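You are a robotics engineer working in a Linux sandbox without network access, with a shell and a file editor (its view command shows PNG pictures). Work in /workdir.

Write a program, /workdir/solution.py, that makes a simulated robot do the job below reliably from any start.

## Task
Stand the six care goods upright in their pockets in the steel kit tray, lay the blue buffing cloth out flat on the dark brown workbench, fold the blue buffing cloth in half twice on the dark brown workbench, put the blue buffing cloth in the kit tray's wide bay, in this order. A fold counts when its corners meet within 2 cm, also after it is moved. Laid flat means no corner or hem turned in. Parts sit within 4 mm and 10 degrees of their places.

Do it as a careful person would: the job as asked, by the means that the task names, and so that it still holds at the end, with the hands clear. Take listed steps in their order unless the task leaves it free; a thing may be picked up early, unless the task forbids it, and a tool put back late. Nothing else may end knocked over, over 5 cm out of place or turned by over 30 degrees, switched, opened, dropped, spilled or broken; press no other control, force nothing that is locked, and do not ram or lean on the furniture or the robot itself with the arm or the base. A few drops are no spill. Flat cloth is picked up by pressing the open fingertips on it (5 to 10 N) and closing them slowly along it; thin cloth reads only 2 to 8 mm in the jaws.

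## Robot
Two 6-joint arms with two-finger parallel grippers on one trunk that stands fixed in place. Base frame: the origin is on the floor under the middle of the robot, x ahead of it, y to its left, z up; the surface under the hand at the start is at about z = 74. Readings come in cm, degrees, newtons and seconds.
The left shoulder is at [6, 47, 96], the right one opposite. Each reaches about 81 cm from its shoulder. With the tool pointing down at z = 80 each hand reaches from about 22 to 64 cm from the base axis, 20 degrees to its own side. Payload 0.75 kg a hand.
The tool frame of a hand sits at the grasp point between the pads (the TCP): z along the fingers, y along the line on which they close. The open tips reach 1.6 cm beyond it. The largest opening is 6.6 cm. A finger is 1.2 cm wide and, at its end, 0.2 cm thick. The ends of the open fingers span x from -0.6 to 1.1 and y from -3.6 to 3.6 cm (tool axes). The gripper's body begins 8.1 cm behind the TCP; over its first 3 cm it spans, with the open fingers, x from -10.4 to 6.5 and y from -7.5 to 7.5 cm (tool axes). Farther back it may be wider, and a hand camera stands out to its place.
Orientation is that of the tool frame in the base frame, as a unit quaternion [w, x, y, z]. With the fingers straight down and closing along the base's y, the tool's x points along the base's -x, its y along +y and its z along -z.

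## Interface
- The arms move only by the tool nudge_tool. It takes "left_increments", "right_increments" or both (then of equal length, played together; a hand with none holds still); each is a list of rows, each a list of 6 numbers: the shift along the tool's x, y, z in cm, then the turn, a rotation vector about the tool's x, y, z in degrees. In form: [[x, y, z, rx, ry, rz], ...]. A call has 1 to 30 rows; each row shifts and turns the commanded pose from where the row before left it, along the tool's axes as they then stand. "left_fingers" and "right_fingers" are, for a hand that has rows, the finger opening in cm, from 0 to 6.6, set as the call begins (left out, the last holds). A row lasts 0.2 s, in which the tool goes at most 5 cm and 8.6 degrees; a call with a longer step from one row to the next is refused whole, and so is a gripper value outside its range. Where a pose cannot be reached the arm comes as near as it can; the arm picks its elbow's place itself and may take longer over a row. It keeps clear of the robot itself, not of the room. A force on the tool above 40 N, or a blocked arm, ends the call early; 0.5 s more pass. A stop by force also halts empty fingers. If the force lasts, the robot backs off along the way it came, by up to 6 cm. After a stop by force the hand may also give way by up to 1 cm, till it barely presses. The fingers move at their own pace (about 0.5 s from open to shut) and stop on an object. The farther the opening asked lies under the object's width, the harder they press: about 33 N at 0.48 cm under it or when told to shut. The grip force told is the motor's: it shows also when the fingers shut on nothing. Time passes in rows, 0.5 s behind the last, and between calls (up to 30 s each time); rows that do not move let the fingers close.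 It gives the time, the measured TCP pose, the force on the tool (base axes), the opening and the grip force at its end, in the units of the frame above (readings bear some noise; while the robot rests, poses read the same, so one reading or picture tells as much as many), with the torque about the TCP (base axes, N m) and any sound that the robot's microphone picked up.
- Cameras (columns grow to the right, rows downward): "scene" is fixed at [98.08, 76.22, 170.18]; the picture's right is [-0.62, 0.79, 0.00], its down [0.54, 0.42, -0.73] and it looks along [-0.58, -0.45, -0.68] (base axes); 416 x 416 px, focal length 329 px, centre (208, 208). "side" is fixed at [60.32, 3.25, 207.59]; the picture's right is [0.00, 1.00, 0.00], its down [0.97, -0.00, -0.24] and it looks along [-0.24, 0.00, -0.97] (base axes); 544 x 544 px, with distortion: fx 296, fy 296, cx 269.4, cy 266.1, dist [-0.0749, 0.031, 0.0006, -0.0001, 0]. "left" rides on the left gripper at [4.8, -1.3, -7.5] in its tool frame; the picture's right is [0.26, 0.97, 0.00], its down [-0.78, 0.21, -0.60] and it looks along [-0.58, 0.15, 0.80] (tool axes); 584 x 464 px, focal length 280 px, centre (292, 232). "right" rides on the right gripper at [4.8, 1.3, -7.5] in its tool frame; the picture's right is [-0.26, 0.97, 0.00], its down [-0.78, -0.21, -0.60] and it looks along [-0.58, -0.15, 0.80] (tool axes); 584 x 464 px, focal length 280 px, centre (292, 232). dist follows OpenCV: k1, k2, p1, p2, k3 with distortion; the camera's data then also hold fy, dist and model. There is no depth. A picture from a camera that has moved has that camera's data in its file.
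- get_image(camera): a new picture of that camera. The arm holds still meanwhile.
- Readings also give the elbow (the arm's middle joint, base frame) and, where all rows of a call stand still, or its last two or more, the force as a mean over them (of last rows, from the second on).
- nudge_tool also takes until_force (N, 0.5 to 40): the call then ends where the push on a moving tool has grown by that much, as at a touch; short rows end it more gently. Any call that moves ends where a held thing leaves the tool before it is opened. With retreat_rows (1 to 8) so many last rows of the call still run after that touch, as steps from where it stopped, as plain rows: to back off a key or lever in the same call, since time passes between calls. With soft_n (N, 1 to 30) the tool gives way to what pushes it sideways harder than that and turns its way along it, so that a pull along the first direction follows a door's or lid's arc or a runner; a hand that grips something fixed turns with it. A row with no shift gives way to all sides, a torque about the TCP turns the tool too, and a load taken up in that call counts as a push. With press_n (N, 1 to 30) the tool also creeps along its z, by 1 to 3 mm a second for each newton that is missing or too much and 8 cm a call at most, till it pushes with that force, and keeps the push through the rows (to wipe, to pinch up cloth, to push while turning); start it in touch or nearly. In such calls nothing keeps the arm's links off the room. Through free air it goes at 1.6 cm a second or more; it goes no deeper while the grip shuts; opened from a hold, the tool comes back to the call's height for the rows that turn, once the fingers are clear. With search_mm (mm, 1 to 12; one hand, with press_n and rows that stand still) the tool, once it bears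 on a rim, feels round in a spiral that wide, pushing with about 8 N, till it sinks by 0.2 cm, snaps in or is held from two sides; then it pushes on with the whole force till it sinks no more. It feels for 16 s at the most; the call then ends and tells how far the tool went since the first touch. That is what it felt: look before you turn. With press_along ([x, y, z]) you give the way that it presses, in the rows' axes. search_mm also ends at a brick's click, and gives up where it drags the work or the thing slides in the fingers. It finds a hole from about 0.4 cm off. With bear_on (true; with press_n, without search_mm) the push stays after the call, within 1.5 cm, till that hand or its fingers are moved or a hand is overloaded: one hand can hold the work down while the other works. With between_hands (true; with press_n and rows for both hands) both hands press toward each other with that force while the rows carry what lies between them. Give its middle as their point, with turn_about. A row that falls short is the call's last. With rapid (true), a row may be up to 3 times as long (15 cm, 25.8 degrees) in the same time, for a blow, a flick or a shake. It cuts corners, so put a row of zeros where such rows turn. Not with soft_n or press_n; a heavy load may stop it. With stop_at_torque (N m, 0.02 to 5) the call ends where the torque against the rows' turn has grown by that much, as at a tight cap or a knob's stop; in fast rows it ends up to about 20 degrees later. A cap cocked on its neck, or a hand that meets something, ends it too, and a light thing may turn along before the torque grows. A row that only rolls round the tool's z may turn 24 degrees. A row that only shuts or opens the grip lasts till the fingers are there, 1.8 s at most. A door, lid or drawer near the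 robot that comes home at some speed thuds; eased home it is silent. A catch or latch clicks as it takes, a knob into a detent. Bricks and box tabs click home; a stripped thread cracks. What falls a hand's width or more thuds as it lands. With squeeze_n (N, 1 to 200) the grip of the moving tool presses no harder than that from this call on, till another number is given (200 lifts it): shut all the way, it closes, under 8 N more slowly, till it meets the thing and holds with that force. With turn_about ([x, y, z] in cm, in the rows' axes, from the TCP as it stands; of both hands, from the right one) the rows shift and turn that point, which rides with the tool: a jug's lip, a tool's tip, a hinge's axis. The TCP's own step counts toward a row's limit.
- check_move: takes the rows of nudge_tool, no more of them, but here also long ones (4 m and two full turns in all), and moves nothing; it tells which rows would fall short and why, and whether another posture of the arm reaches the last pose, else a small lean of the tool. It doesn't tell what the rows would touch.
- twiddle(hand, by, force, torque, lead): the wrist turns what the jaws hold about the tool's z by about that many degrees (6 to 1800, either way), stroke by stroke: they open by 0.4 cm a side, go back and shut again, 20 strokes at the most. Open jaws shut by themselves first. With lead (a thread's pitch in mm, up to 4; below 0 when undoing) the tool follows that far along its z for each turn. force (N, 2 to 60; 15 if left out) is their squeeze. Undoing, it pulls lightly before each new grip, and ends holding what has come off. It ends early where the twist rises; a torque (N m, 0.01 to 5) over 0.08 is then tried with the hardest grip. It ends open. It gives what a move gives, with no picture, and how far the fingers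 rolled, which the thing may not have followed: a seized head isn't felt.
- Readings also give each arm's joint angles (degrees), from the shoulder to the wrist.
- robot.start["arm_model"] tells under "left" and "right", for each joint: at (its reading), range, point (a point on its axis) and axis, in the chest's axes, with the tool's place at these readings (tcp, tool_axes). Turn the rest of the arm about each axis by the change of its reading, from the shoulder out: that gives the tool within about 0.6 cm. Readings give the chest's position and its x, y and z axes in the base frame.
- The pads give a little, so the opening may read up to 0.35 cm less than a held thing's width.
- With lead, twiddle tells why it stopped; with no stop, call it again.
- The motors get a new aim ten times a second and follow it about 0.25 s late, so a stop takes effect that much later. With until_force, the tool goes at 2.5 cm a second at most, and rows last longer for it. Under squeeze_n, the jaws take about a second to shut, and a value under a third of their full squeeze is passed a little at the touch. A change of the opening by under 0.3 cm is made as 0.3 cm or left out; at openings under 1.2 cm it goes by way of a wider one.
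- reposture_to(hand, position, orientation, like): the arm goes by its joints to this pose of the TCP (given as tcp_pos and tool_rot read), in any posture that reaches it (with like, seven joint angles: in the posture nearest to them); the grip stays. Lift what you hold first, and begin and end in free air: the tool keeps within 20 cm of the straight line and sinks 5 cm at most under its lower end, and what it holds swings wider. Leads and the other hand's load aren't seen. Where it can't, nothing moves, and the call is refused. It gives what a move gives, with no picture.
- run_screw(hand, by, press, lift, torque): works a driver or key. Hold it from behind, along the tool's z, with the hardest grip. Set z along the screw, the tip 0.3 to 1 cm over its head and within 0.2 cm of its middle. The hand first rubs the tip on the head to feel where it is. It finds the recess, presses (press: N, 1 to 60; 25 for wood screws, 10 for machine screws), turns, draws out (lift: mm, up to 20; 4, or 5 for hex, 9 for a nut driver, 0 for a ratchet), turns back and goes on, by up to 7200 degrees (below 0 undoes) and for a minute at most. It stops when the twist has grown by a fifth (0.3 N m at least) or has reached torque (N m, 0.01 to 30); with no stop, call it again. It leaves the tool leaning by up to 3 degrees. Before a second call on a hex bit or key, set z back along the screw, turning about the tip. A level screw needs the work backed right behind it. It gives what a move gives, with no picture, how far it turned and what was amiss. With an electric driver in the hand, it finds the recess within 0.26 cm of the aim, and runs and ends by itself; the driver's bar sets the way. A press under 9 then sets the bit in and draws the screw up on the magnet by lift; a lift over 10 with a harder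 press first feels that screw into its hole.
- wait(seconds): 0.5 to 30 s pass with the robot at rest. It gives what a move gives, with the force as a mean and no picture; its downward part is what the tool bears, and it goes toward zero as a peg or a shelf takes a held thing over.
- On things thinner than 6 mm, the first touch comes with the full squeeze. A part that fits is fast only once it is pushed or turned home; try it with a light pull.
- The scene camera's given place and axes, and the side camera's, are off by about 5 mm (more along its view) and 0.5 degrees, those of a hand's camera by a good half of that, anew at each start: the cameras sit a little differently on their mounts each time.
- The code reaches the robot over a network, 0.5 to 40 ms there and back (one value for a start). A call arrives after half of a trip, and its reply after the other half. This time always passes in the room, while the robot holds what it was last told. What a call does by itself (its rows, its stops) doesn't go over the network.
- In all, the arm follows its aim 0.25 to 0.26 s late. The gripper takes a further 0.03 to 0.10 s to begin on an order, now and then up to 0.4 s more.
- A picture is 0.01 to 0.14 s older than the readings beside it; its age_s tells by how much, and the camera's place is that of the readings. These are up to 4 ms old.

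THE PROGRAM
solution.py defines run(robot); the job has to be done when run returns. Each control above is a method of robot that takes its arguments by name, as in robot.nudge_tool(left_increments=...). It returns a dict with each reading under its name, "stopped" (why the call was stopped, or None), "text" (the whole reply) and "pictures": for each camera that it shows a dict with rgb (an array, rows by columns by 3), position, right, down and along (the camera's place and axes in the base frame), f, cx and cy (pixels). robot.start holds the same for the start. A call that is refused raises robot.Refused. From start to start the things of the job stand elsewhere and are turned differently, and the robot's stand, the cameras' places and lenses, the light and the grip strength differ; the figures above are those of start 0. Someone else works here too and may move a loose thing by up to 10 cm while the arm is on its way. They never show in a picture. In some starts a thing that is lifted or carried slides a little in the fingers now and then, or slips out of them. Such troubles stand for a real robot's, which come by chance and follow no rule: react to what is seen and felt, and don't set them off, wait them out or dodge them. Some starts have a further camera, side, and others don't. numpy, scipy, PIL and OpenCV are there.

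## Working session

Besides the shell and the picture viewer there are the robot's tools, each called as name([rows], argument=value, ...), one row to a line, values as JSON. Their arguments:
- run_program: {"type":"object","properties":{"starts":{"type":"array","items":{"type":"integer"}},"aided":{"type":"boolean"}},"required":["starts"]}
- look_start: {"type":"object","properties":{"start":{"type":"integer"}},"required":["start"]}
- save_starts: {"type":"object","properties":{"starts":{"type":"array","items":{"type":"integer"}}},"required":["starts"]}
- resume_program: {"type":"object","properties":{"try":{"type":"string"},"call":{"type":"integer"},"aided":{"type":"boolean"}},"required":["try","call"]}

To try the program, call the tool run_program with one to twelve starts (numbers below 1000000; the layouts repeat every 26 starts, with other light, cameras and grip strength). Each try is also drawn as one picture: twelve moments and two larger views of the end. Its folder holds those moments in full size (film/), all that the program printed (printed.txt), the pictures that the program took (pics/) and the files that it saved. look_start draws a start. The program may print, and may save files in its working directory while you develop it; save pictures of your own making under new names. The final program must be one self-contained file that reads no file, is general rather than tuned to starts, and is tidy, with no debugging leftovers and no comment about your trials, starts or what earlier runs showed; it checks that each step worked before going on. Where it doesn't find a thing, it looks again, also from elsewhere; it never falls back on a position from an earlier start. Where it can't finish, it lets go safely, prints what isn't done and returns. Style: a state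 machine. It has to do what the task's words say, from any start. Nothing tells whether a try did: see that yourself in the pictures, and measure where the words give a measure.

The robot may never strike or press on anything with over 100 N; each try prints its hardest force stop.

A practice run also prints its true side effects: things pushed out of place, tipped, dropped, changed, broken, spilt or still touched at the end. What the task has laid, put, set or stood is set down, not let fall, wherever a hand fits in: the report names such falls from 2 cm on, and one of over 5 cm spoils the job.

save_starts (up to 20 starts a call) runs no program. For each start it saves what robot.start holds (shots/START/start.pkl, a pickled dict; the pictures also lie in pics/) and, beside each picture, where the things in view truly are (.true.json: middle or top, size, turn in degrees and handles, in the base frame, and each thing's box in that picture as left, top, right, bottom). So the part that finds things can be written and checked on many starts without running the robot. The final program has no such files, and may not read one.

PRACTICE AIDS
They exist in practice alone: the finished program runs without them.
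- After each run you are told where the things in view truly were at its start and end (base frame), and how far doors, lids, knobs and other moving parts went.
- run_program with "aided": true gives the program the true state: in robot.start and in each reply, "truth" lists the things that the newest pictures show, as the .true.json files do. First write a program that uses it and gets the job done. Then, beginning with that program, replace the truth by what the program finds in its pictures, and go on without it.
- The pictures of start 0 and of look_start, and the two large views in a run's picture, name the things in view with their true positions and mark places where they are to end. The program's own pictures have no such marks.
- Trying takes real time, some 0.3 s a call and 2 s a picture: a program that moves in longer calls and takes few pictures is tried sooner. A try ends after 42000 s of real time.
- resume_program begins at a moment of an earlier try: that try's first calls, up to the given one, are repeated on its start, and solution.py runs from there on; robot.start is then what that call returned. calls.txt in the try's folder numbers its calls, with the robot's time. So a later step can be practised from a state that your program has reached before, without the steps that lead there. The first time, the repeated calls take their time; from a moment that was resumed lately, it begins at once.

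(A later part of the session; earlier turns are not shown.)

```bash
cd /workdir && cat src/g_sheet.py
```

```text
# ---------------------------------------------------------------- seeing the cloth

LENGTH, WIDTH, CELL, LINE = 38.8, 29.3, 4.85, 0.8
QUARTER = vec(15.5, 20.5)
CLOTH_POINTS = BENCH_CHART.points(BENCH + 0.2)


def over(values, limit):
    return np.maximum(values - limit, 0)


def angle_between(a, b):
    return np.degrees(np.arccos(np.clip(a @ b, -1, 1)))


def on_bench(point):
    return vec(point[0], point[1], BENCH)


def disk(radius):
    size = 2 * int(round(radius / BENCH_CHART.cell)) + 1
    return cv2.getStructuringElement(cv2.MORPH_ELLIPSE, (size, size))


def sharpness(view, points, steepest=0.68):
    """How well a view shows points on the bench: 0 where it does not, or only at a slant."""
    distance = np.linalg.norm(points - view.pose.p, axis=-1)
    steep = (view.pose.p[2] - points[..., 2]) / distance
    return np.where(view.shows(view.project(points)) & (steep > steepest), steep ** 3 / distance, 0)


def cloth_chart(view, points, on_steel=False):
    """How much each cell of the bench's chart looks like the cloth, blue or white amid blue, in a view.

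    Glare takes the blue out of its white; but that cannot be allowed for on steel, which is as bright and only less blue."""
    glare, least = (0.0, 0.24) if on_steel else (0.15, 0.12)
    tint = view.tint - view.bench_tint.astype(np.float32)
    blueness = tint[..., 1] - tint[..., 0] + glare * np.clip((view.smooth[..., 1] - 225) / 25, 0, 1)
    blue_or_white = np.clip(np.minimum((blueness + 0.3 * tint[..., 2] - 0.42) / 0.3, (blueness - least) / 0.1) + 0.5, 0, 1)
    pixels = view.project(points)
    blue = cv2.morphologyEx((sample(view.likeness("blue"), pixels) > 0.5).astype(np.uint8), cv2.MORPH_OPEN, disk(0.2))
    return sample(blue_or_white, pixels) * cv2.dilate(blue, disk(1.4))


def paleness(view, points):
    """How far from blue a view shows the points."""
    return sample(view.tint[..., 0] - view.tint[..., 1], view.project(points))


def weave_chart(pale):
    """For each cell, a complex number whose angle is four times the heading of the cloth's white lines there."""
    pale = cv2.GaussianBlur(pale, (0, 0), 1.2)
    slope = np.gradient(pale, axis=1) + 1j * np.gradient(pale, axis=0)
    return ndimage.uniform_filter(slope ** 4 / (np.abs(slope) ** 2 + 1e-9), 7)


def white_line(view, point, across, reach):
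    """How far across from a point a view shows the white line that runs by it within reach, or None."""
    steps = np.arange(-reach, reach + 0.01, 0.1)
    points = point + steps[:, None, None] * across + np.arange(-1.6, 1.7, 0.2)[:, None] * np.cross(UP, across)
    pale = np.median(paleness(view, points), axis=1)
    peak = over(pale, (pale.max() + np.median(pale)) / 2) * (np.abs(steps - steps[pale.argmax()]) < 0.7)
    P('  line %.2f at %.2f' % (pale.max() - np.median(pale), peak @ steps / (peak.sum() + 1e-9)))
    return peak @ steps / peak.sum() if peak.max() > 0.08 else None


def first_lines(white):
    """How far the first white lines are from a corner's short and long hem, by whether these are white themselves."""
    return np.where(white, CELL + LINE / 2, (vec(LENGTH, WIDTH) - LINE / 2) % CELL)


def hem_ahead(view, tip, along):
    """How far `along` from fingertips that hover over the cloth a view shows its end, or None if that is out of sight."""
    across = np.cross(along, UP) * np.sign(np.cross(along, UP) @ (view.pose.p - tip))
    steps = np.arange(1.0, 10, 0.2)
    points = on_bench(tip) + 0.2 * UP + steps[:, None, None] * along + np.arange(0.6, 3.2, 0.2)[:, None] * across
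    cloth = np.median(cloth_chart(view, points), axis=1)
    end = np.cumsum(cloth - 0.3).argmax()
    P('  ahead %.1f' % steps[end], ''.join('%d' % (9 * x) for x in cloth), view.shows(view.project(points[end] + along)).mean())
    return steps[end] if 3 < steps[end] < 8.5 and view.shows(view.project(points[end] + along)).mean() > 0.5 else None


Tip = collections.namedtuple("Tip", "place legs flaw")


class Layers(collections.namedtuple("Layers", "outer top gaps flap")):
    """What shows at a folded cloth's open corner: where its outermost hems meet, its top corner, and their gaps along each hem."""

    def apart(self, covered=0.0):
        """How far apart the corners lie at most, if the top layer hides others that lie so far within it."""
        return np.inf if self.flap else norm(over(self.gaps, 0) + covered)


class Sheet:
    """The cloth as views show it at some height above the bench, each place taken from the view that shows it best."""

    def __init__(self, world, views=(), height=0.2, on_steel=False):
        self.bench, self.height, self.on_steel = world.surface(), height, on_steel
        self.likeness, self.pale, self.sharpness = np.zeros((3, *BENCH_CHART.shape), np.float32)
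        self.mask, self.weave = np.zeros(BENCH_CHART.shape, np.uint8), np.zeros(BENCH_CHART.shape, complex)
        self.area, self.outline, self.depth = 0.0, None, None
        for view in views:
            self.add(view)

    def add(self, view):
        points = BENCH_CHART.points(BENCH + self.height)
        likeness, pale, shown = cloth_chart(view, points, self.on_steel), paleness(view, points), sharpness(view, points)
        better = shown > self.sharpness
        for chart, seen in ((self.likeness, likeness), (self.pale, pale), (self.weave, weave_chart(pale)), (self.sharpness, shown)):
            chart[better] = seen[better]
        mask = cv2.morphologyEx((cv2.GaussianBlur(self.likeness, (0, 0), 0.7) > 0.5).astype(np.uint8), cv2.MORPH_OPEN, disk(0.4))
        pieces, count = ndimage.label(mask)
        sizes = ndimage.sum(self.bench, pieces, range(1, count + 1)) * BENCH_CHART.cell ** 2
        if count and sizes.max() > 8:
            self.mask = ndimage.binary_fill_holes(pieces == 1 + sizes.argmax()).astype(np.uint8)
            contour = cv2.findContours(self.mask, cv2.RETR_EXTERNAL, cv2.CHAIN_APPROX_NONE)[0][0][:, 0]
            self.outline = np.column_stack([BENCH_CHART.places(contour), np.full(len(contour), BENCH)])
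            self.area = self.mask.sum() * BENCH_CHART.cell ** 2
            self.depth = distance_chart(self.mask == 0) - distance_chart(self.mask == 1)

    def unseen(self):
        """Points to which the cloth may go on beyond what the views show."""
        return CLOTH_POINTS[(cv2.dilate(self.mask, disk(1.0)) > 0) & (self.sharpness == 0)]

    def rectangle(self):
        """The least rectangle round the cloth: a frame with y along its long side, toward the left, and its size."""
        (x, y), size, angle = cv2.minAreaRect(self.outline[:, :2].astype(np.float32))
        return Pose(vec(x, y, BENCH), about_z(wrap(angle + 90 * (size[0] > size[1]), 180))), np.sort(size)

    def corner(self, far, left):
        """Where the cloth's edges meet at a corner of its rectangle, given by signs, and how far it stays from there."""
        frame, size = self.rectangle()
        points = frame.local(self.outline)[:, :2] * (far, left)
        gaps = np.linalg.norm(points - size / 2, axis=1)
        corner = np.percentile(points[gaps < gaps.min() + 4.5], 85, axis=0)
        return frame.apply(np.append(corner * (far, left), 0)), np.linalg.norm(points - corner, axis=1).min()

    def hems_meet(self, far, left):
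        """The same by the hems well away from that corner, which may be turned in."""
        frame, size = self.rectangle()
        points = size / 2 - frame.local(self.outline)[:, :2] * (far, left)
        corner = [np.median(points[np.argsort(np.abs(points[:, 1 - i] - 10) + points[:, i] / 4)[:30], i]) for i in (0, 1)]
        return frame.apply(np.append((size / 2 - corner) * (far, left), 0)), np.linalg.norm(points - corner, axis=1).min()

    def strays(self, size, corner):
        """How far at the most the outline strays from a rectangle of that size: by its corners' places, their cuts, and its dents."""
        signs = np.array([(1, 1), (1, -1), (-1, -1), (-1, 1)])
        corners, cuts = map(np.array, zip(*[corner(*sign) for sign in signs]))
        seen, ideal = (points @ (1, 1j) for points in (corners[:, :2], signs * (size + 0.6) / 2))
        fitted = seen.mean() + ideal * np.exp(1j * np.angle(np.vdot(ideal, seen - seen.mean())))
        edges = np.linspace(corners, np.roll(corners, 1, axis=0), 60).reshape(-1, 3)
        uncut = (spatial.distance.cdist(edges, corners) > 2 * cuts).all(1)
        return vec(np.abs(seen - fitted).max(), cuts.max(), (-on_chart(self.depth, edges) * uncut).max())

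    def turned_in(self, corner, ways):
        """Where the white lines put the flat cloth's corner, whose hems run these ways, and how much of it is missing."""
        steps, band = np.arange(0.5, 1.5, 0.02) * CELL, np.arange(1.2, 1.81, 0.05) * CELL
        for way, across in (ways, ways[::-1], ways):
            pale = np.median(sample(self.pale, BENCH_CHART.cells(corner + steps[:, None, None] * way + band[:, None] * across)), axis=1)
            corner = corner + way * np.angle(over(pale, np.median(pale)) ** 2 @ np.exp(2j * np.pi * steps / CELL)) / (2 * np.pi) * CELL
        points = (self.outline - corner) @ ways.T
        hems = [points[np.abs(points[:, 1 - i] - 1.5 * CELL) < 1.5, i].min(initial=CELL) for i in (0, 1)]
        return corner, max((points - np.clip(hems, -LINE / 2, LINE / 2)).sum(1).min() / np.sqrt(2), max(hems) - LINE / 2)

    def middle_line(self, axis):
        """How far along an axis of its rectangle the flat cloth's middle line lies off its true middle: away from the one hem that is white."""
        (frame, size), whiteness = self.rectangle(), []
        for side in (-1, 1):
            steps = side * (size[axis] / 2 + np.arange(-2.6, 0.6, 0.1))
            cells = BENCH_CHART.cells(frame.p + steps[:, None, None] * frame.R[:, axis] + np.arange(-11, 12, 0.5)[:, None] * frame.R[:, 1 - axis])
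            cloth, pale = sample(self.likeness, cells), sample(self.pale, cells)
            whiteness.append(np.median((cloth ** 2 * (pale - pale.min(0))).sum(0)))
        return LINE / 2 * (1 if whiteness[0] > whiteness[1] else -1)

    def white_hems(self, far, left):
        """Whether the short and the long hem are white at a corner of the flat cloth, given by signs."""
        return np.array([left * self.middle_line(1) < 0, far * self.middle_line(0) < 0])

    def to_middle(self, aside, view, point, reach):
        """The step from a point to so far aside from the middle of the flat cloth's width, if a view shows the line there within reach."""
        across = self.rectangle()[0].R[:, 0]
        return across * (white_line(view, point + (self.middle_line(0) - aside) * across, across, reach) or 0.0)

    def across_weave(self, place, way):
        """How far a direction is from following the white lines round a place, from 0 to 1."""
        points = place + box_points(*[np.arange(-6, 6.1, 0.4)] * 2, (0,))
        weave = on_chart(self.weave, points) * (on_chart(self.depth, points) > 0.8)
        return (abs(weave.sum()) - (weave.sum() * np.exp(-4j * np.radians(heading(way)))).real) / (2 * np.abs(weave).sum() + 1e-3)

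    def cut(self, start, way, across):
        """Along a band from `start`, 1.2 to 3.8 cm to one side: the steps from where it meets the cloth on, and its paleness at each."""
        steps = np.arange(-4, 14, 0.1)
        cells = BENCH_CHART.cells(start + steps[:, None, None] * way + np.arange(1.2, 3.9, 0.2)[:, None] * across)
        cloth, pale = (np.median(sample(chart, cells), axis=1) for chart in (self.likeness, self.pale))
        edge = np.cumsum(0.5 - cloth[steps < 6]).argmax() + 1
        return steps[edge:], pale[edge:]

    def creased_on_line(self, corner, way, across):
        """Whether a crease lies on a white line near a corner, so that no line shows just inside it."""
        pale = self.cut(corner, way, across)[1][:32]
        P('  crease', ''.join('%d' % np.clip((x - pale.min()) * 12, 0, 9) for x in pale))
        return (pale - np.minimum.accumulate(pale)).max() < 0.15

    def outer_corner(self, corner, ways):
        """Near a folded cloth's open corner, whose long and short hems run these ways, where the outermost of them meet."""
        for way, across in (ways, ways[::-1], ways):
            corner = corner + way * (self.cut(corner, way, across)[0][0] - 0.05)
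        return corner

    def top_corner(self, corner, ways, white):
        """Near there, where the first cross of white lines puts the top layer's corner, and whether it is folded over instead.

        `white` tells which of its hems, that at the end and that at the side, are white themselves."""
        pale = (self.pale - np.median(self.pale[self.mask > 0])) * (self.depth > 0.2)
        pale = cv2.GaussianBlur(pale, (0, 0), 0.25 / BENCH_CHART.cell)
        at = lambda points: ndimage.map_coordinates(pale, np.moveaxis(BENCH_CHART.cells(points), -1, 0)[::-1], order=1)
        lengths, offsets = first_lines(white), box_points(*[np.arange(-0.9, 3.3, 0.1)] * 2, (0,))[:, :2]
        crosses = corner + (lengths + offsets) @ ways
        legs = np.array([[about_z(angle) @ way for angle in range(-24, 25, 3)] for way in -ways])
        fits = at(crosses[:, None, None, None] + legs[:, :, None] * np.arange(-1.8, 3.9, 0.3)[:, None]).mean(-1)
        best = (fits.max(2).sum(1) - 0.02 * np.linalg.norm(offsets, axis=1)).argmax()
        legs = legs[(0, 1), fits[best].argmax(1)]
        within = at(crosses[best] + box_points(*[np.arange(1.1, 3.7, 0.2)] * 2, (0,))[:, :2] @ legs)
        contrast, stain = fits[best].max(1).min() - np.median(within), within.max() - np.median(within)
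        P('  top %.2f %.2f' % (contrast, stain), (crosses[best] + lengths @ legs - corner) @ ways.T); self.cross = crosses[best], legs * lengths[:, None]  #D
        return crosses[best] + lengths @ legs, stain > 0.55 * contrast

    def layers(self, corner, ways, white):
        """Both of these."""
        outer = self.outer_corner(corner, ways)
        top, flap = self.top_corner(outer, ways, white)
        return Layers(outer, top, ways @ (top - outer), flap)

    def tips(self):
        """The outline's convex corners, each with the directions of its two legs and how unlike a true corner it is."""
        ring = np.vstack([self.outline, self.outline[:1]])
        run = np.append(0, np.cumsum(np.linalg.norm(np.diff(ring, axis=0), axis=1)))
        steps = np.arange(0, run[-1], 0.2)
        at = lambda shift: np.column_stack([np.interp(steps + shift, run, ring[:, i], period=run[-1]) for i in range(3)])
        bulge = on_chart(self.depth, (at(-2.5) + at(2.5)) / 2) > 0
        bulge = bulge * np.linalg.norm((at(-2.5) + at(2.5)) / 2 - at(0), axis=1)
        found = np.flatnonzero((bulge == ndimage.maximum_filter1d(bulge, 21, mode="wrap")) & (bulge > 0.6))
        legs = [[unit(at(5 * side)[i] - at(side)[i]) for side in (-1, 1)] for i in found]
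        return [Tip(at(0)[i], pair, min(abs(angle_between(*pair) - 90) / 30, 1) + min(over(1.35, bulge[i]) / 0.5, 1))
                for i, pair in zip(found, legs)]

    def alignment(self, start, end, parts=4):
        """How well the white lines on the cloth's side of a line follow it, from -1 to 1: they do along a hem that lies on top."""
        inward = unit(np.cross(end - start, UP))
        inward *= np.sign(inward @ (self.outline.mean(0) - start))
        points = np.linspace(start, end, 160)[:, None] + np.arange(0, 6, 0.25)[:, None] * inward
        weave = (on_chart(self.weave, points) * (on_chart(self.depth, points) > 1.2)).reshape(parts, -1)
        return np.mean((weave.sum(1) * np.exp(-4j * np.radians(heading(end - start)))).real / (np.abs(weave).sum(1) + 1e-3))

    def true_corners(self):
        """The places of the outline's tips, those first that are square and lie along the white lines."""
        doubt = lambda tip: tip.flaw - sum(self.alignment(tip.place, tip.place + 9 * leg, 1) for leg in tip.legs)
        return [tip.place for tip in sorted(self.tips(), key=doubt)]

    def offset(self, view, point, radius):
        """How far from where it was charted a closer view shows the cloth round a point, or None if it differs."""
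        likeness, shown = cloth_chart(view, CLOTH_POINTS), sharpness(view, CLOTH_POINTS, 0.4)
        column, row = np.round(BENCH_CHART.cells(point)).astype(int)
        half, reach = int(radius / BENCH_CHART.cell), 20
        around = lambda chart, size: cv2.getRectSubPix(np.float32(chart), (2 * size + 1,) * 2, (float(column), float(row)))
        weight = around(shown > 0, half) * disk(half * BENCH_CHART.cell)
        misfit = cv2.matchTemplate(around(self.likeness, half + reach), around(likeness, half), cv2.TM_SQDIFF, mask=weight)
        shifts = np.stack(np.meshgrid(*[np.arange(-reach, reach + 1)] * 2), -1) * BENCH_CHART.cell
        misfit = misfit * BENCH_CHART.cell ** 2 + 0.3 * np.linalg.norm(shifts, axis=2)
        share = np.exp((misfit.min() - misfit) / 0.3)
        shift = (shifts * share[..., None]).sum((0, 1)) / share.sum()
        cloth = (around(likeness, half) * weight).sum() * BENCH_CHART.cell ** 2
        P('  offset', -shift, 'misfit %.1f cloth %.0f' % (misfit.min(), cloth))
        return flat(-shift) if misfit.min() < 2 + radius and norm(shift) < 3.6 and cloth > 6 else None
```

```bash
cd /workdir && cat src/h_hold.py
```

```text
# ---------------------------------------------------------------- holding the cloth

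FINGERTIP = vec(0.35, 0, TIP)
JOINT_SOFTNESS = vec(0.16, 0.16, 0.19, 0.5, 0.5, 0.5)
LEANS = np.arange(0.0, 72.0)
SPREAD, SWEEP = 4.0, 1.5


def tips_at(point, R):
    return Pose(point - R @ FINGERTIP, R)


def lean_needed(arm, point, R, axis, reach):
    """The least turn of the tool about `axis` through its tips that brings the wrist within `reach`."""
    back = R @ (arm.model.wrist - FINGERTIP)
    along, angles = axis * (axis @ back), np.radians(LEANS)[:, None]
    wrists = point + along + (back - along) * np.cos(angles) + np.cross(axis, back) * np.sin(angles)
    wrists = arm.base_fault(arm.errors).local(wrists)
    bent = arm.model.posture(wrists)[:, 1] - arm.errors[1] < arm.model.limits[1, 1] - 2.5
    easy = bent & (np.linalg.norm(wrists - arm.shoulder, axis=1) < reach)
    return LEANS[easy.argmax() if easy.any() else -1]


def reaching(arm, point, R):
    """The tool with its tips at the point and axes R, leaning away from its shoulder as far as it has to."""
    axis = np.cross(unit(flat(point - arm.shoulder)), UP)
    return tips_at(point, turn(lean_needed(arm, point, R, axis, 57.0) * axis) @ R)


@functools.lru_cache(maxsize=None)
def snug_cloud(opening):
    """The gripper's points without the corners of its body's bounds, which its rail and its brackets leave empty."""
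    cloud = gripper_cloud(opening)
    return cloud[(np.abs(cloud[:, :2]) < (4.3, 3.1)).any(1)]


@functools.lru_cache(maxsize=None)
def gripper_tree():
    return spatial.cKDTree(gripper_cloud(SPREAD))


def arms_apart(joints):
    """The gap between the arms at the given joint angles."""
    if len(joints) < 2:
        return np.inf
    tools = [arm.tool_at(q) for arm, q in joints.items()]
    limbs = [np.linspace(tool.apply(arm.model.wrist), arm.model.chain(q + arm.errors[:6])[1][2], 7)
             for tool, (arm, q) in zip(tools, joints.items())]
    hands = gripper_tree().query(tools[0].local(tools[1].apply(gripper_cloud(SPREAD))))[0].min()
    forearms = [gripper_tree().query(tool.local(limb))[0].min() - 5.5 for tool, limb in zip(tools, limbs[::-1])]
    return min(hands, *forearms, spatial.distance.cdist(*limbs).min() - 11)


def passage(world, joints, stages, room=0.3, opening=3.0):
    """The arms' joints after they have gone from `joints` through stages of poses, or None if they cannot."""
    joints = dict(joints)
    for stage in stages:
        for arm, pose in zip(joints, stage):
            path = arm.line([pose], 3.0, seed=joints[arm])
            if path is None or any(q[4] < 10 or abs(q[5]) > 172 for q in path):
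                WHY['joints ' + arm.side] += 1
                return None
            if world.gaps(pose.apply(snug_cloud(opening)))[1:].min() < room:
                WHY['room %s %s' % (arm.side, 'walls foam plate bin rags t t t t t t t'.split()[world.gaps(pose.apply(snug_cloud(opening)))[1:].argmin()])] += 1
                return None
            joints[arm] = path[-1]
        if arms_apart(joints) < 1.5:
            WHY['apart'] += 1
            return None
    return joints


class Pinch:
    """How a hand sets its open fingertips on the cloth round a point, with its camera facing `yaw`.

    It leans about the line of its fingertips as far as reach and room ask; `joints` is None where no lean will do.
    A `roll` lets it reach farther, but then only one fingertip bears."""

    def __init__(self, world, arm, point, yaw, eye_distance=18.0, roll=0.0):
        self.world, self.arm, self.point, self.yaw = world, arm, on_bench(point), yaw
        self.level, self.eye_distance, self.roll = pointing_down(yaw), eye_distance, roll
        axis, roll_axis = (np.cross(way * np.sign(way @ (self.point - arm.shoulder)), UP) for way in self.level.T[:2])
        rolled = turn(roll * roll_axis) @ self.level
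        least, self.joints = lean_needed(arm, self.point, rolled, axis, 57.5), None
        for self.lean in [lean for lean in (least, least + 10, least + 20, least + 30) if lean <= 48] + [-5, -12, -24] * int(least == 0):
            R = turn(self.lean * axis) @ rolled
            edge = vec(0.5 * np.clip(-R[2, 0] / 0.15, -1, 1), 0, 0)
            self.tool = Pose(self.point + 0.2 * UP - R @ (FINGERTIP + edge), R)
            self.gap = min(world.gaps(self.tool.apply(snug_cloud(SPREAD)))[1:].min(), self.tool.apply(GRIPPER[-8:])[:, 2].min() - BENCH - 0.8)
            self.joints = arm.joints_for(self.tool, np.zeros(6)) if self.gap > 0.8 else None
            if self.joints is not None:
                break

    def shifted(self, shift):
        return Pinch(self.world, self.arm, self.point + shift, self.yaw, self.eye_distance, self.roll)

    def nudged(self, shift):
        """The shifted pinch if the hand reaches it, else this one."""
        pinch = self.shifted(shift)
        return self if pinch.joints is None else pinch

    def sideways(self, way):
        """The direction in which the fingers close, as far as it goes that way."""
        closing = self.level[:, 1]
        return closing * np.clip(1.5 * closing @ unit(way), -1, 1)

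    def pressing(self, force):
        """Joints at which the fingertips bear down with about that force."""
        return self.joints - 0.46 * force * JOINT_SOFTNESS * self.arm.model.jacobian(self.joints)[1][2]

    def lookout_joints(self):
        """Joints above the pinch at which the camera looks at its place, or None."""
        tool = Pose(self.point - self.tool.R @ self.arm.mount.apply(self.eye_distance * unit((0, -0.4, 1))), self.tool.R)
        for height in (8, 11, 14):
            tool = tool.shifted(over(BENCH + height, tool.apply(FINGERTIP)[2]) * UP)
            if self.world.gaps(tool.apply(gripper_cloud(OPEN))).min() > 1.0:
                return self.arm.joints_for(tool, self.joints)
        return None

    def cost(self):
        """How awkward the pinch is; infinite where the hand does not reach or fit, with some reach to spare."""
        if self.joints is None or abs(self.joints[5]) > 165 or self.joints[4] < 12 or self.lookout_joints is None \
                or self.shifted(1.8 * unit(flat(self.point - self.arm.shoulder))).joints is None:
            return np.inf
        return (self.lean / 25) ** 2 + 0.6 * over(2.5, self.gap) + over(abs(self.joints[5]), 90) / 60


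class Carry:
    """One or two hands that carry the cloth together, to stations: their middle's x, y and z, their turn and their span.

    A single hand leads the cloth away from a point `behind` it."""

    def __init__(self, pinches, behind=None):
        self.pinches, self.arms = pinches, [pinch.arm for pinch in pinches]
        self.behind = behind
        self.middle = np.mean([pinch.point for pinch in pinches], axis=0)
        self.line = pinches[0].point - (pinches[-1].point if behind is None else behind)
        self.station = vec(*self.middle[:2], BENCH + 2.2, 0, norm(pinches[0].point - pinches[-1].point))

    def tips(self, station):
        return [station[:3] + about_z(station[3]) @ unit(pinch.point - self.middle) * station[4] / 2 for pinch in self.pinches]

    def stages(self, stations, step=4.0):
        """The tools' poses on the way through the stations."""
        fine = [self.station]
        for end in stations:
            change = np.abs(end - fine[-1])
            fine += list(np.linspace(fine[-1], end, int(max(norm(change[:3]), change[3] / 3, change[4] / 2) / step) + 2)[1:])
        return [[reaching(pinch.arm, tip, about_z(station[3]) @ pinch.level) for pinch, tip in zip(self.pinches, self.tips(station))]
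                for station in fine[1:]]

    def passable(self, world, stations):
        return passage(world, {pinch.arm: pinch.joints for pinch in self.pinches}, self.stages(stations, 6.0)) is not None


@dataclasses.dataclass
class FaceGrip:
    """How a hand takes all the layers of a folded cloth near an open corner, `inset` from its `side` and `depth` inside its hem.

    A stroke raises the end into an arch. The hand then lies over, slides its lower finger in under the arch and shuts.
    It is `raised` through stations: how far inside the hem, how high, and how far lying over."""

    world: World
    arm: Arm
    stroker: Arm
    corner: np.ndarray
    inward: np.ndarray
    side: np.ndarray
    inset: float
    depth: float
    gathered: float
    raised: tuple
    facing: float
    askew: float

    ROLL, GAPE = 60.0, 6.0

    def __post_init__(self):
        self.hem = self.corner - self.inset * self.side
        self.way = about_z(self.askew * np.cross(self.side, self.inward)[2]) @ self.inward
        self.level, self.axis = pointing_down(heading(self.way) + self.facing), np.cross(self.way, UP)

    def stroke(self):
        deep = (1.4 + OPEN / 2 * abs(self.way @ self.side)) / (self.way @ self.inward)
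        return Pinch(self.world, self.stroker, self.hem + deep * self.way, heading(self.way) + 180 * (self.stroker is not self.arm), 20.0)

    def shifted(self, shift):
        return dataclasses.replace(self, corner=self.corner + shift)

    def pose(self, point, roll, spin=0.0):
        """The tool with its tips at a point, lying over by `roll` and turned about the vertical by `spin`."""
        return reaching(self.arm, point, about_z(spin) @ turn(roll * self.axis) @ self.level)

    def lower_tip(self, depth, height):
        """The open tool lying over with its lower fingertip so far inside the hem and above the bench."""
        R = turn(self.ROLL * self.axis) @ self.level
        return Pose(self.hem + depth * self.way + height * UP - R @ (FINGERTIP - vec(0, np.sign(R[2, 1]) * self.GAPE / 2, 0)), R)

    def tip_of(self, tool):
        """How far inside the hem and above the bench the open tool's lower fingertip is."""
        tip = tool.apply(FINGERTIP - vec(0, np.sign(tool.R[2, 1]) * self.GAPE / 2, 0)) - self.hem
        return vec(tip @ self.way, tip[2])

    def lying_over(self):
        return [self.pose(self.hem - 3 * self.way + 5 * UP, 0.5 * self.ROLL), self.lower_tip(-2.2, 1.5), self.lower_tip(-1.6, 0.5)]

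    def shut(self):
        return tips_at(self.hem + self.depth * self.way + 1.1 * UP, turn(48 * self.axis) @ self.level)

    def raising(self):
        return [self.pose(self.hem + inside * self.inward + height * UP, roll) for inside, height, roll in self.raised]

    def left_behind(self, view):
        """Whether a view shows a layer still lying where the raised end lay."""
        steps = box_points(np.arange(0.4, 2.9, 0.3), np.arange(-1, self.inset - 1, 0.4), (0,))[:, :2]
        points = self.hem + 0.2 * UP + steps @ np.array([self.inward, self.side])
        cloth = on_chart(cloth_chart(view, CLOTH_POINTS), points)[view.shows(view.project(points))]
        P('  behind %.2f shown %.2f' % (cloth.sum() / max(len(cloth), 1), len(cloth) / len(points))); LOG[-1].update(tag='raised', zone=points)
        return cloth.sum() > 0.3 * len(cloth) + 3

    def joints_when_in(self):
        """The joints with the finger under the arch, or None if the hand does not reach or fit on the way there."""
        if not np.isfinite(self.stroke.cost):
            WHY['stroke ' + self.arm.side] += 1
            return None
        poses = [*self.lying_over(), self.lower_tip(-1.1, -0.1), self.lower_tip(self.depth, 0.5)]
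        joints = self.arm.joints_for(poses[0], np.zeros(6))
        return None if joints is None else passage(self.world, {self.arm: joints}, [[pose] for pose in poses], 1.0)


class Hands:
    """What the hands do with the cloth."""

    def __init__(self, body, calibration):
        self.body, self.calibration = body, calibration
        self.taken_at, self.pinches, self.blanks = {}, {}, {}

    def outlook(self, arm, joints):
        """The view that the open hand would have at these joints."""
        if arm not in self.blanks:
            self.body.set_fingers([arm], OPEN, squeeze_n=200)
            self.blanks[arm] = self.body.look(arm)
        view = copy.copy(self.blanks[arm])
        view.pose = arm.camera_at(joints)[0]
        return view

    def overlook(self, arm, points, clear=82.0):
        """Joints from which a hand sees all the points as well as it can."""
        aims = points.mean(0) + box_points((-4, 0, 4), (-4, 0, 4), (0,))[::2]
        options = [q for aim in aims for q in arm.viewpoints(aim, (22, 27, 33, 40), clear)]
        if not options:
            raise Trouble("the %s hand cannot see the cloth" % arm.side)
        return max(options, key=lambda q: np.log(sharpness(self.outlook(arm, q), points) + 1e-4).sum())

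    def look_from(self, arm, joints):
        self.body.rise(arm, 84)
        self.body.travel(arm, joints, 86, OPEN)
        return self.body.look(arm)

    def look_for(self, sheet, arm, joints, point, radius):
        """Look from these joints. Returns the view and how far from its charted place it shows the cloth round a point."""
        view = self.look_from(arm, joints)
        shift = sheet.offset(view, point, radius)
        if shift is None:
            raise Trouble("the cloth does not lie as it was seen")
        return view, shift

    def over_corner(self, arm, corner, inward, side, clear=82.0):
        """Joints from which a hand sees the cloth's corner well."""
        steps = np.arange(-2.5, 9, 1.4)
        return self.overlook(arm, corner + box_points(steps, steps, (0,))[:, :2] @ np.array([inward, -side]), clear)

    def glance(self, sheet, arm, corner, inward, side):
        """Look from above the cloth's corner. Returns the view and how far from its charted place it shows it."""
        self.body.park(self.body.other(arm))
        return self.look_for(sheet, arm, self.over_corner(arm, corner, inward, side), corner, 6.0)

    def sight(self, sheet, pinch, point):
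        """From above a pinch, see how far from its charted place the cloth round a point lies."""
        return self.look_for(sheet, pinch.arm, pinch.lookout_joints, point, 6.0)[1]

    def sight_line(self, sheet, pinch, hem, guide):
        """The same for a pinch on the flat cloth's short hem, which `guide` leads to its place beside a white line."""
        view, shift = self.look_for(sheet, pinch.arm, pinch.lookout_joints, hem, 17.0)
        return shift + guide(view, pinch.point + shift + 0.7 * unit(pinch.point - hem) + 0.2 * UP, 2.3)

    def press(self, pinch, opening, force):
        """Set the fingertips down on the cloth; on the bench, that also tells how high they truly are."""
        body, arm = self.body, pinch.arm
        if pinch.joints is None:
            raise Trouble("the %s hand does not reach the cloth" % arm.side)
        body.move(arm, [pinch.tool.shifted(4 * UP), pinch.tool.shifted(1.2 * UP)], 2.5, opening)
        body.settle([arm], 0.22)
        self.slide([pinch], None, force)
        P('  pressed', arm.side, 'lean', pinch.lean, (arm.tool.p - pinch.tool.p).round(1), 'F', arm.force[2])
        if pinch.world.level_at(pinch.point) == BENCH:
            self.calibration.touch(arm, arm.tool.p[2] - pinch.tool.p[2] - 0.1)

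    def slide(self, pinches, opening, force):
        """Set the fingers' opening while the hands go on to pinches close by, bearing down."""
        paths = {pinch.arm: np.linspace(pinch.arm.goal, pinch.pressing(force), 5)[1:] for pinch in pinches}
        self.body.follow(paths, opening, free=False, squeeze_n=60)

    def press_astride(self, pinch, force, guide):
        """Set the fingertips down, and again until `guide` sees them in their place. Returns the pinch then."""
        self.press(pinch, CELL, force)
        for _ in range(3):
            shift = guide(self.body.look(pinch.arm), pinch.arm.tool.apply(FINGERTIP), 1.3)
            P('  centre', shift[:2].round(2))
            if norm(shift) < 0.22:
                break
            pinch = pinch.nudged(0.8 * shift)
            self.press(pinch, CELL, force)
        return pinch

    def pinch(self, pinch, inward, guide=None):
        """Press the open fingertips on the cloth, draw the outer one to the inner one and lift a little. Returns the pinch then.

        The closing fingers push the soft arm aside. It lifts from where it then is, since springing back would pleat the cloth."""
        body, arm = self.body, pinch.arm
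        for force, least in ((7, 0.16), (9, 0.12)):
            if guide:
                pinch = self.press_astride(pinch, force, guide)
            else:
                self.press(pinch, SPREAD, force)
            shut = pinch.nudged(pinch.sideways(inward) * SPREAD / 2)
            self.taken_at[arm] = shut.tool
            with contextlib.suppress(Slip):
                self.slide([shut], 0.0, force)
            P('  aside', flat(arm.tool.p - shut.tool.p)[:2], (arm.tool.p - shut.tool.p)[2].round(2))
            shut = shut.nudged(flat(arm.tool.p - shut.tool.p))
            with contextlib.suppress(Slip):
                body.follow({arm: [shut.pressing(4)] + (arm.line([shut.tool.shifted(2 * UP)], 1.0, seed=shut.joints) or [])}, 0.0, free=False)
            P('  pinched', arm.side, arm.opening, flat(arm.tool.p - shut.tool.p)[:2])
            if self.holding(arm, least):
                self.pinches[arm] = shut
                return shut
        raise Trouble("the %s hand does not get hold of the cloth" % arm.side)

    def arch(self, grip):
        """Gather the end into an arch that is high enough to stand by itself."""
        body, arm = self.body, grip.stroker
        self.press(grip.stroke, OPEN, 5.5)
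        with contextlib.suppress(Slip):
            body.follow({arm: [arm.goal] * 2}, grip.gathered, free=False, squeeze_n=200)
        with contextlib.suppress(Slip):
            body.move(arm, [grip.stroke.tool.shifted(1.3 * UP)], 1.0, grip.gathered + 0.5, free=False)
        body.move(arm, [grip.stroke.tool.shifted(3.5 * UP)], 1.5, OPEN, free=False)

    def smooth(self, pinch, opening):
        """Press the fingertips astride an arch and part them, so that it lies flat again."""
        self.set_down_on(pinch, opening)
        self.body.follow({pinch.arm: [pinch.arm.goal] * 3}, OPEN, free=False)
        self.body.move(pinch.arm, [pinch.tool.shifted(4 * UP)], 1.5, free=False)

    def pat(self, world, arm, corner, inward, start):
        """Push a corner that may stand up outward with the shut fingertips, from so far inside it, and press it down."""
        body = self.body
        for yaw in heading(corner - arm.shoulder) + vec(0, 45, -45, 90, -90, 135, -135):
            above, *poses = (reaching(arm, corner + inside * inward + height * UP, pointing_down(yaw))
                             for inside, height in ((start, 10), (start, 1.2), (0.8, 0.95), (0.8, 0.0), (0.8, 10)))
            joints = arm.joints_for(above, np.zeros(6))
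            if joints is not None and passage(world, {arm: joints}, [[pose] for pose in poses], 0.3, 1.0):
                body.rise(arm, 84)
                body.travel(arm, joints, 84, 0.8)
                body.move(arm, poses[:1], 2.0)
                body.settle([arm], 0.25, 2)
                P('  pat', arm.side, (arm.tool.p - poses[0].p).round(1), arm.force[2])
                body.move(arm, poses[1:3], 0.5, free=False)
                P('  pat', arm.side, (arm.tool.p - poses[2].p).round(1), arm.force[2])
                body.move(arm, poses[3:], 2.0, free=False)
                return
        P('  no pat')

    def stroke(self, pinches, force):
        """Take a hand that bears on the cloth along through pinches, and lift it."""
        arm, last = pinches[0].arm, pinches[-1].tool
        self.body.follow({arm: [pinch.pressing(force) for pinch in pinches + pinches[-1:]]}, free=False)
        P('  stroke', arm.side, (arm.tool.p - last.p).round(1))
        self.body.move(arm, [last.shifted(2 * UP), last.shifted(5 * UP)], 1.5, free=False)

    def slide_under(self, grip):
        """Feel for the bench with the lower finger, and slide it along the bench in under the arch."""
        body, arm = self.body, grip.arm
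        body.settle([arm], 0.2)
        CLOTH('arch', grip)
        body.move(arm, [grip.lower_tip(-1.4, -0.8)], 0.4, free=False)
        floor = grip.tip_of(arm.tool)[1]
        P('  touch', grip.tip_of(arm.tool), arm.force)
        body.move(arm, [grip.lower_tip(-1.2, floor - 0.25), grip.lower_tip(grip.depth - 1.1, floor - 0.25)], 0.5, free=False)
        P('  slid', grip.tip_of(arm.tool), arm.force)
        lag = np.clip(grip.depth - 1.1 - grip.tip_of(arm.tool)[0], 0, 1.2)
        body.move(arm, [grip.lower_tip(grip.depth - 1.1 + lag, floor - 0.1), grip.lower_tip(grip.depth, floor + 0.6)], 0.5, free=False)
        P('  in', grip.tip_of(arm.tool))

    def shut_on(self, grip, thickness):
        """Lie over, slide in, shut the fingers and raise the end. It is let go again if it is thinner than that or a layer stays behind."""
        body, arm = self.body, grip.arm
        body.move(arm, grip.lying_over(), 2.5, grip.GAPE)
        self.slide_under(grip)
        body.follow({arm: arm.line([grip.shut()], 1.0, 3)}, 0.0, free=False)
        CLOTH('shut %.2f' % arm.opening, grip)
        held = arm.opening
        if thickness < held < 2.0:
            body.move(arm, grip.raising(), 2.0, free=False)
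            if not grip.left_behind(body.look(arm)):
                CLOTH('raised %.2f' % arm.opening, grip, False)
                self.taken_at[arm], self.pinches[arm] = grip.shut(), None
                return
            CLOTH('raised %.2f' % arm.opening, grip, False)
            body.move(arm, grip.raising()[-2::-1] + [grip.shut()], 1.5, free=False)
        body.follow({arm: arm.line([grip.lower_tip(grip.depth - 0.5, 0.6)], 1.0, 3)}, grip.GAPE, free=False)
        raise Trouble("the fingers, at %.2f cm, do not hold all the layers" % held)

    def take_by_faces(self, sheet, grip, thickness):
        """Take a folded cloth's end, each hand after a look of its own, or else leave it smooth. Returns the grip as it then is."""
        body, arm, stroker = self.body, grip.arm, grip.stroker
        own = None if stroker is arm else self.glance(sheet, arm, grip.corner, grip.inward, grip.side)[1]
        body.park(body.other(stroker))
        stroked = grip.shifted(self.sight(sheet, grip.stroke, grip.corner))
        self.arch(stroked)
        grip = stroked if own is None else grip.shifted(own)
        try:
            if own is not None:
                body.park(stroker)
                body.travel(arm, arm.joints_for(grip.lying_over()[0].shifted(5 * UP), np.zeros(6)), 86)
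            self.shut_on(grip, thickness)
        except Trouble:
            if arm.tool.p[2] < BENCH + 6:
                body.move(arm, [grip.lower_tip(-2.2, 1.4), grip.lying_over()[0]], 1.0, grip.GAPE, free=False)
            body.park(body.other(stroker))
            self.smooth(stroked.stroke, 2.5)
            raise
        return grip

    def set_down_on(self, pinch, opening):
        """Come over a pinch and bear lightly on the cloth there with the open fingertips."""
        self.body.rise(pinch.arm, 82)
        above = (pinch.arm.joints_for(pinch.tool.shifted(height * UP), pinch.joints) for height in (10, 7, 5, 4))
        self.body.travel(pinch.arm, next((q for q in above if q is not None), None), 84, opening)
        self.press(pinch, opening, 4.5)

    def lay_down(self, arm, laying, leaving):
        """Take the cloth through the poses, open the fingers and withdraw."""
        self.body.move(arm, laying, 2.0, free=False)
        if not self.holding(arm):
            raise Trouble("the cloth has left the fingers")
        self.body.follow({arm: arm.line([laying[-1].shifted(0.45 * UP)], 1.0, 2)}, 2.2, free=False)
        self.taken_at.clear()
        self.body.move(arm, leaving, 1.5, free=False)

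    def holding(self, arm, least=0.12):
        return arm in self.taken_at and least < arm.opening < 2.0

    def carry(self, carry, stations, step=2.5):
        self.body.move_both(dict(zip(carry.arms, zip(*carry.stages(stations)))), step, free=False)
        carry.station = stations[-1]
        if not all(self.holding(arm) for arm in carry.arms):
            raise Trouble("the cloth has left the fingers")

    def stretch(self, carry, step, most):
        """Part the hands until the cloth between them holds them back; let it come to rest at that span, and return it."""
        while True:
            span = norm(np.subtract(*[arm.tool.apply(FINGERTIP) for arm in carry.arms]))
            P('  span %.1f lag %.2f' % (span, carry.station[4] - span))
            step = 1.2 if carry.station[4] - span > 0.45 else step
            if carry.station[4] - span > 0.75 or carry.station[4] + step > most:
                break
            self.carry(carry, [carry.station + vec(0, 0, 0, 0, step)])
        self.carry(carry, [vec(*carry.station[:4], span)])
        self.body.wait(1.0)
        return span

    def iron(self, strokes):
        """Land the fingertips and part them under pressure, so that the pinched pleats lie flat again."""
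        fitting = [all(pinch.joints is not None for pinch in stroke) for stroke in strokes]
        P('  iron', fitting)
        self.body.move_both({landed.arm: [reaching(landed.arm, landed.point + 1.2 * UP, landed.level) if not fits
                                          else landed.tool.shifted(0.4 * UP)] for (landed, _), fits in zip(strokes, fitting)}, 1.5, free=False)
        for pinches, opening in zip(zip(*itertools.compress(strokes, fitting)), (None, SPREAD + 0.4)):
            self.slide(pinches, opening, 4)

    def let_go(self, carry, opening):
        """Open the fingers and draw them up and away."""
        self.body.set_fingers(carry.arms, opening)
        self.taken_at.clear()
        paths = {}
        for arm, tip in zip(carry.arms, carry.tips(carry.station)):
            tool, away = arm.tool_at(arm.goal), unit(flat(arm.shoulder - tip)) * vec(np.clip((tip[0] - 28) / 8, 0, 1), 1, 1)
            paths[arm] = [tool.shifted(3 * UP + away), tool.shifted(10 * UP + 5 * away)]
        self.body.move_both(paths, 1.5, free=False)

    def put_back(self):
        """Lower what the hands hold to where they took it, let go, and rise."""
        body = self.body
        tools = {arm: tool for arm, tool in self.taken_at.items() if self.holding(arm, 0.02)}
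        if tools:
            above = lambda arm: tools[arm].shifted(max(arm.tool.p[2] - tools[arm].p[2], 2) * UP)
            far = [arm for arm in tools if norm(flat(arm.tool.p - tools[arm].p)) > 8]
            if far and len(tools) == 1:
                body.rise(far[0], BENCH + 29)
            for stage in (above, lambda arm: tools[arm].shifted(0.8 * UP)):
                goals = {arm: arm.joints_for(stage(arm), np.zeros(6)) for arm in tools}
                if all(q is not None for q in goals.values()):
                    count = max(len(arm.sweep(q)) for arm, q in goals.items())
                    body.follow({arm: np.linspace(arm.goal, q, 2 * count + 1)[1:] for arm, q in goals.items()}, free=False)
        body.set_fingers(body.arms, SPREAD, squeeze_n=200)
        self.taken_at.clear()
        for arm in body.arms:
            body.rise(arm)
```

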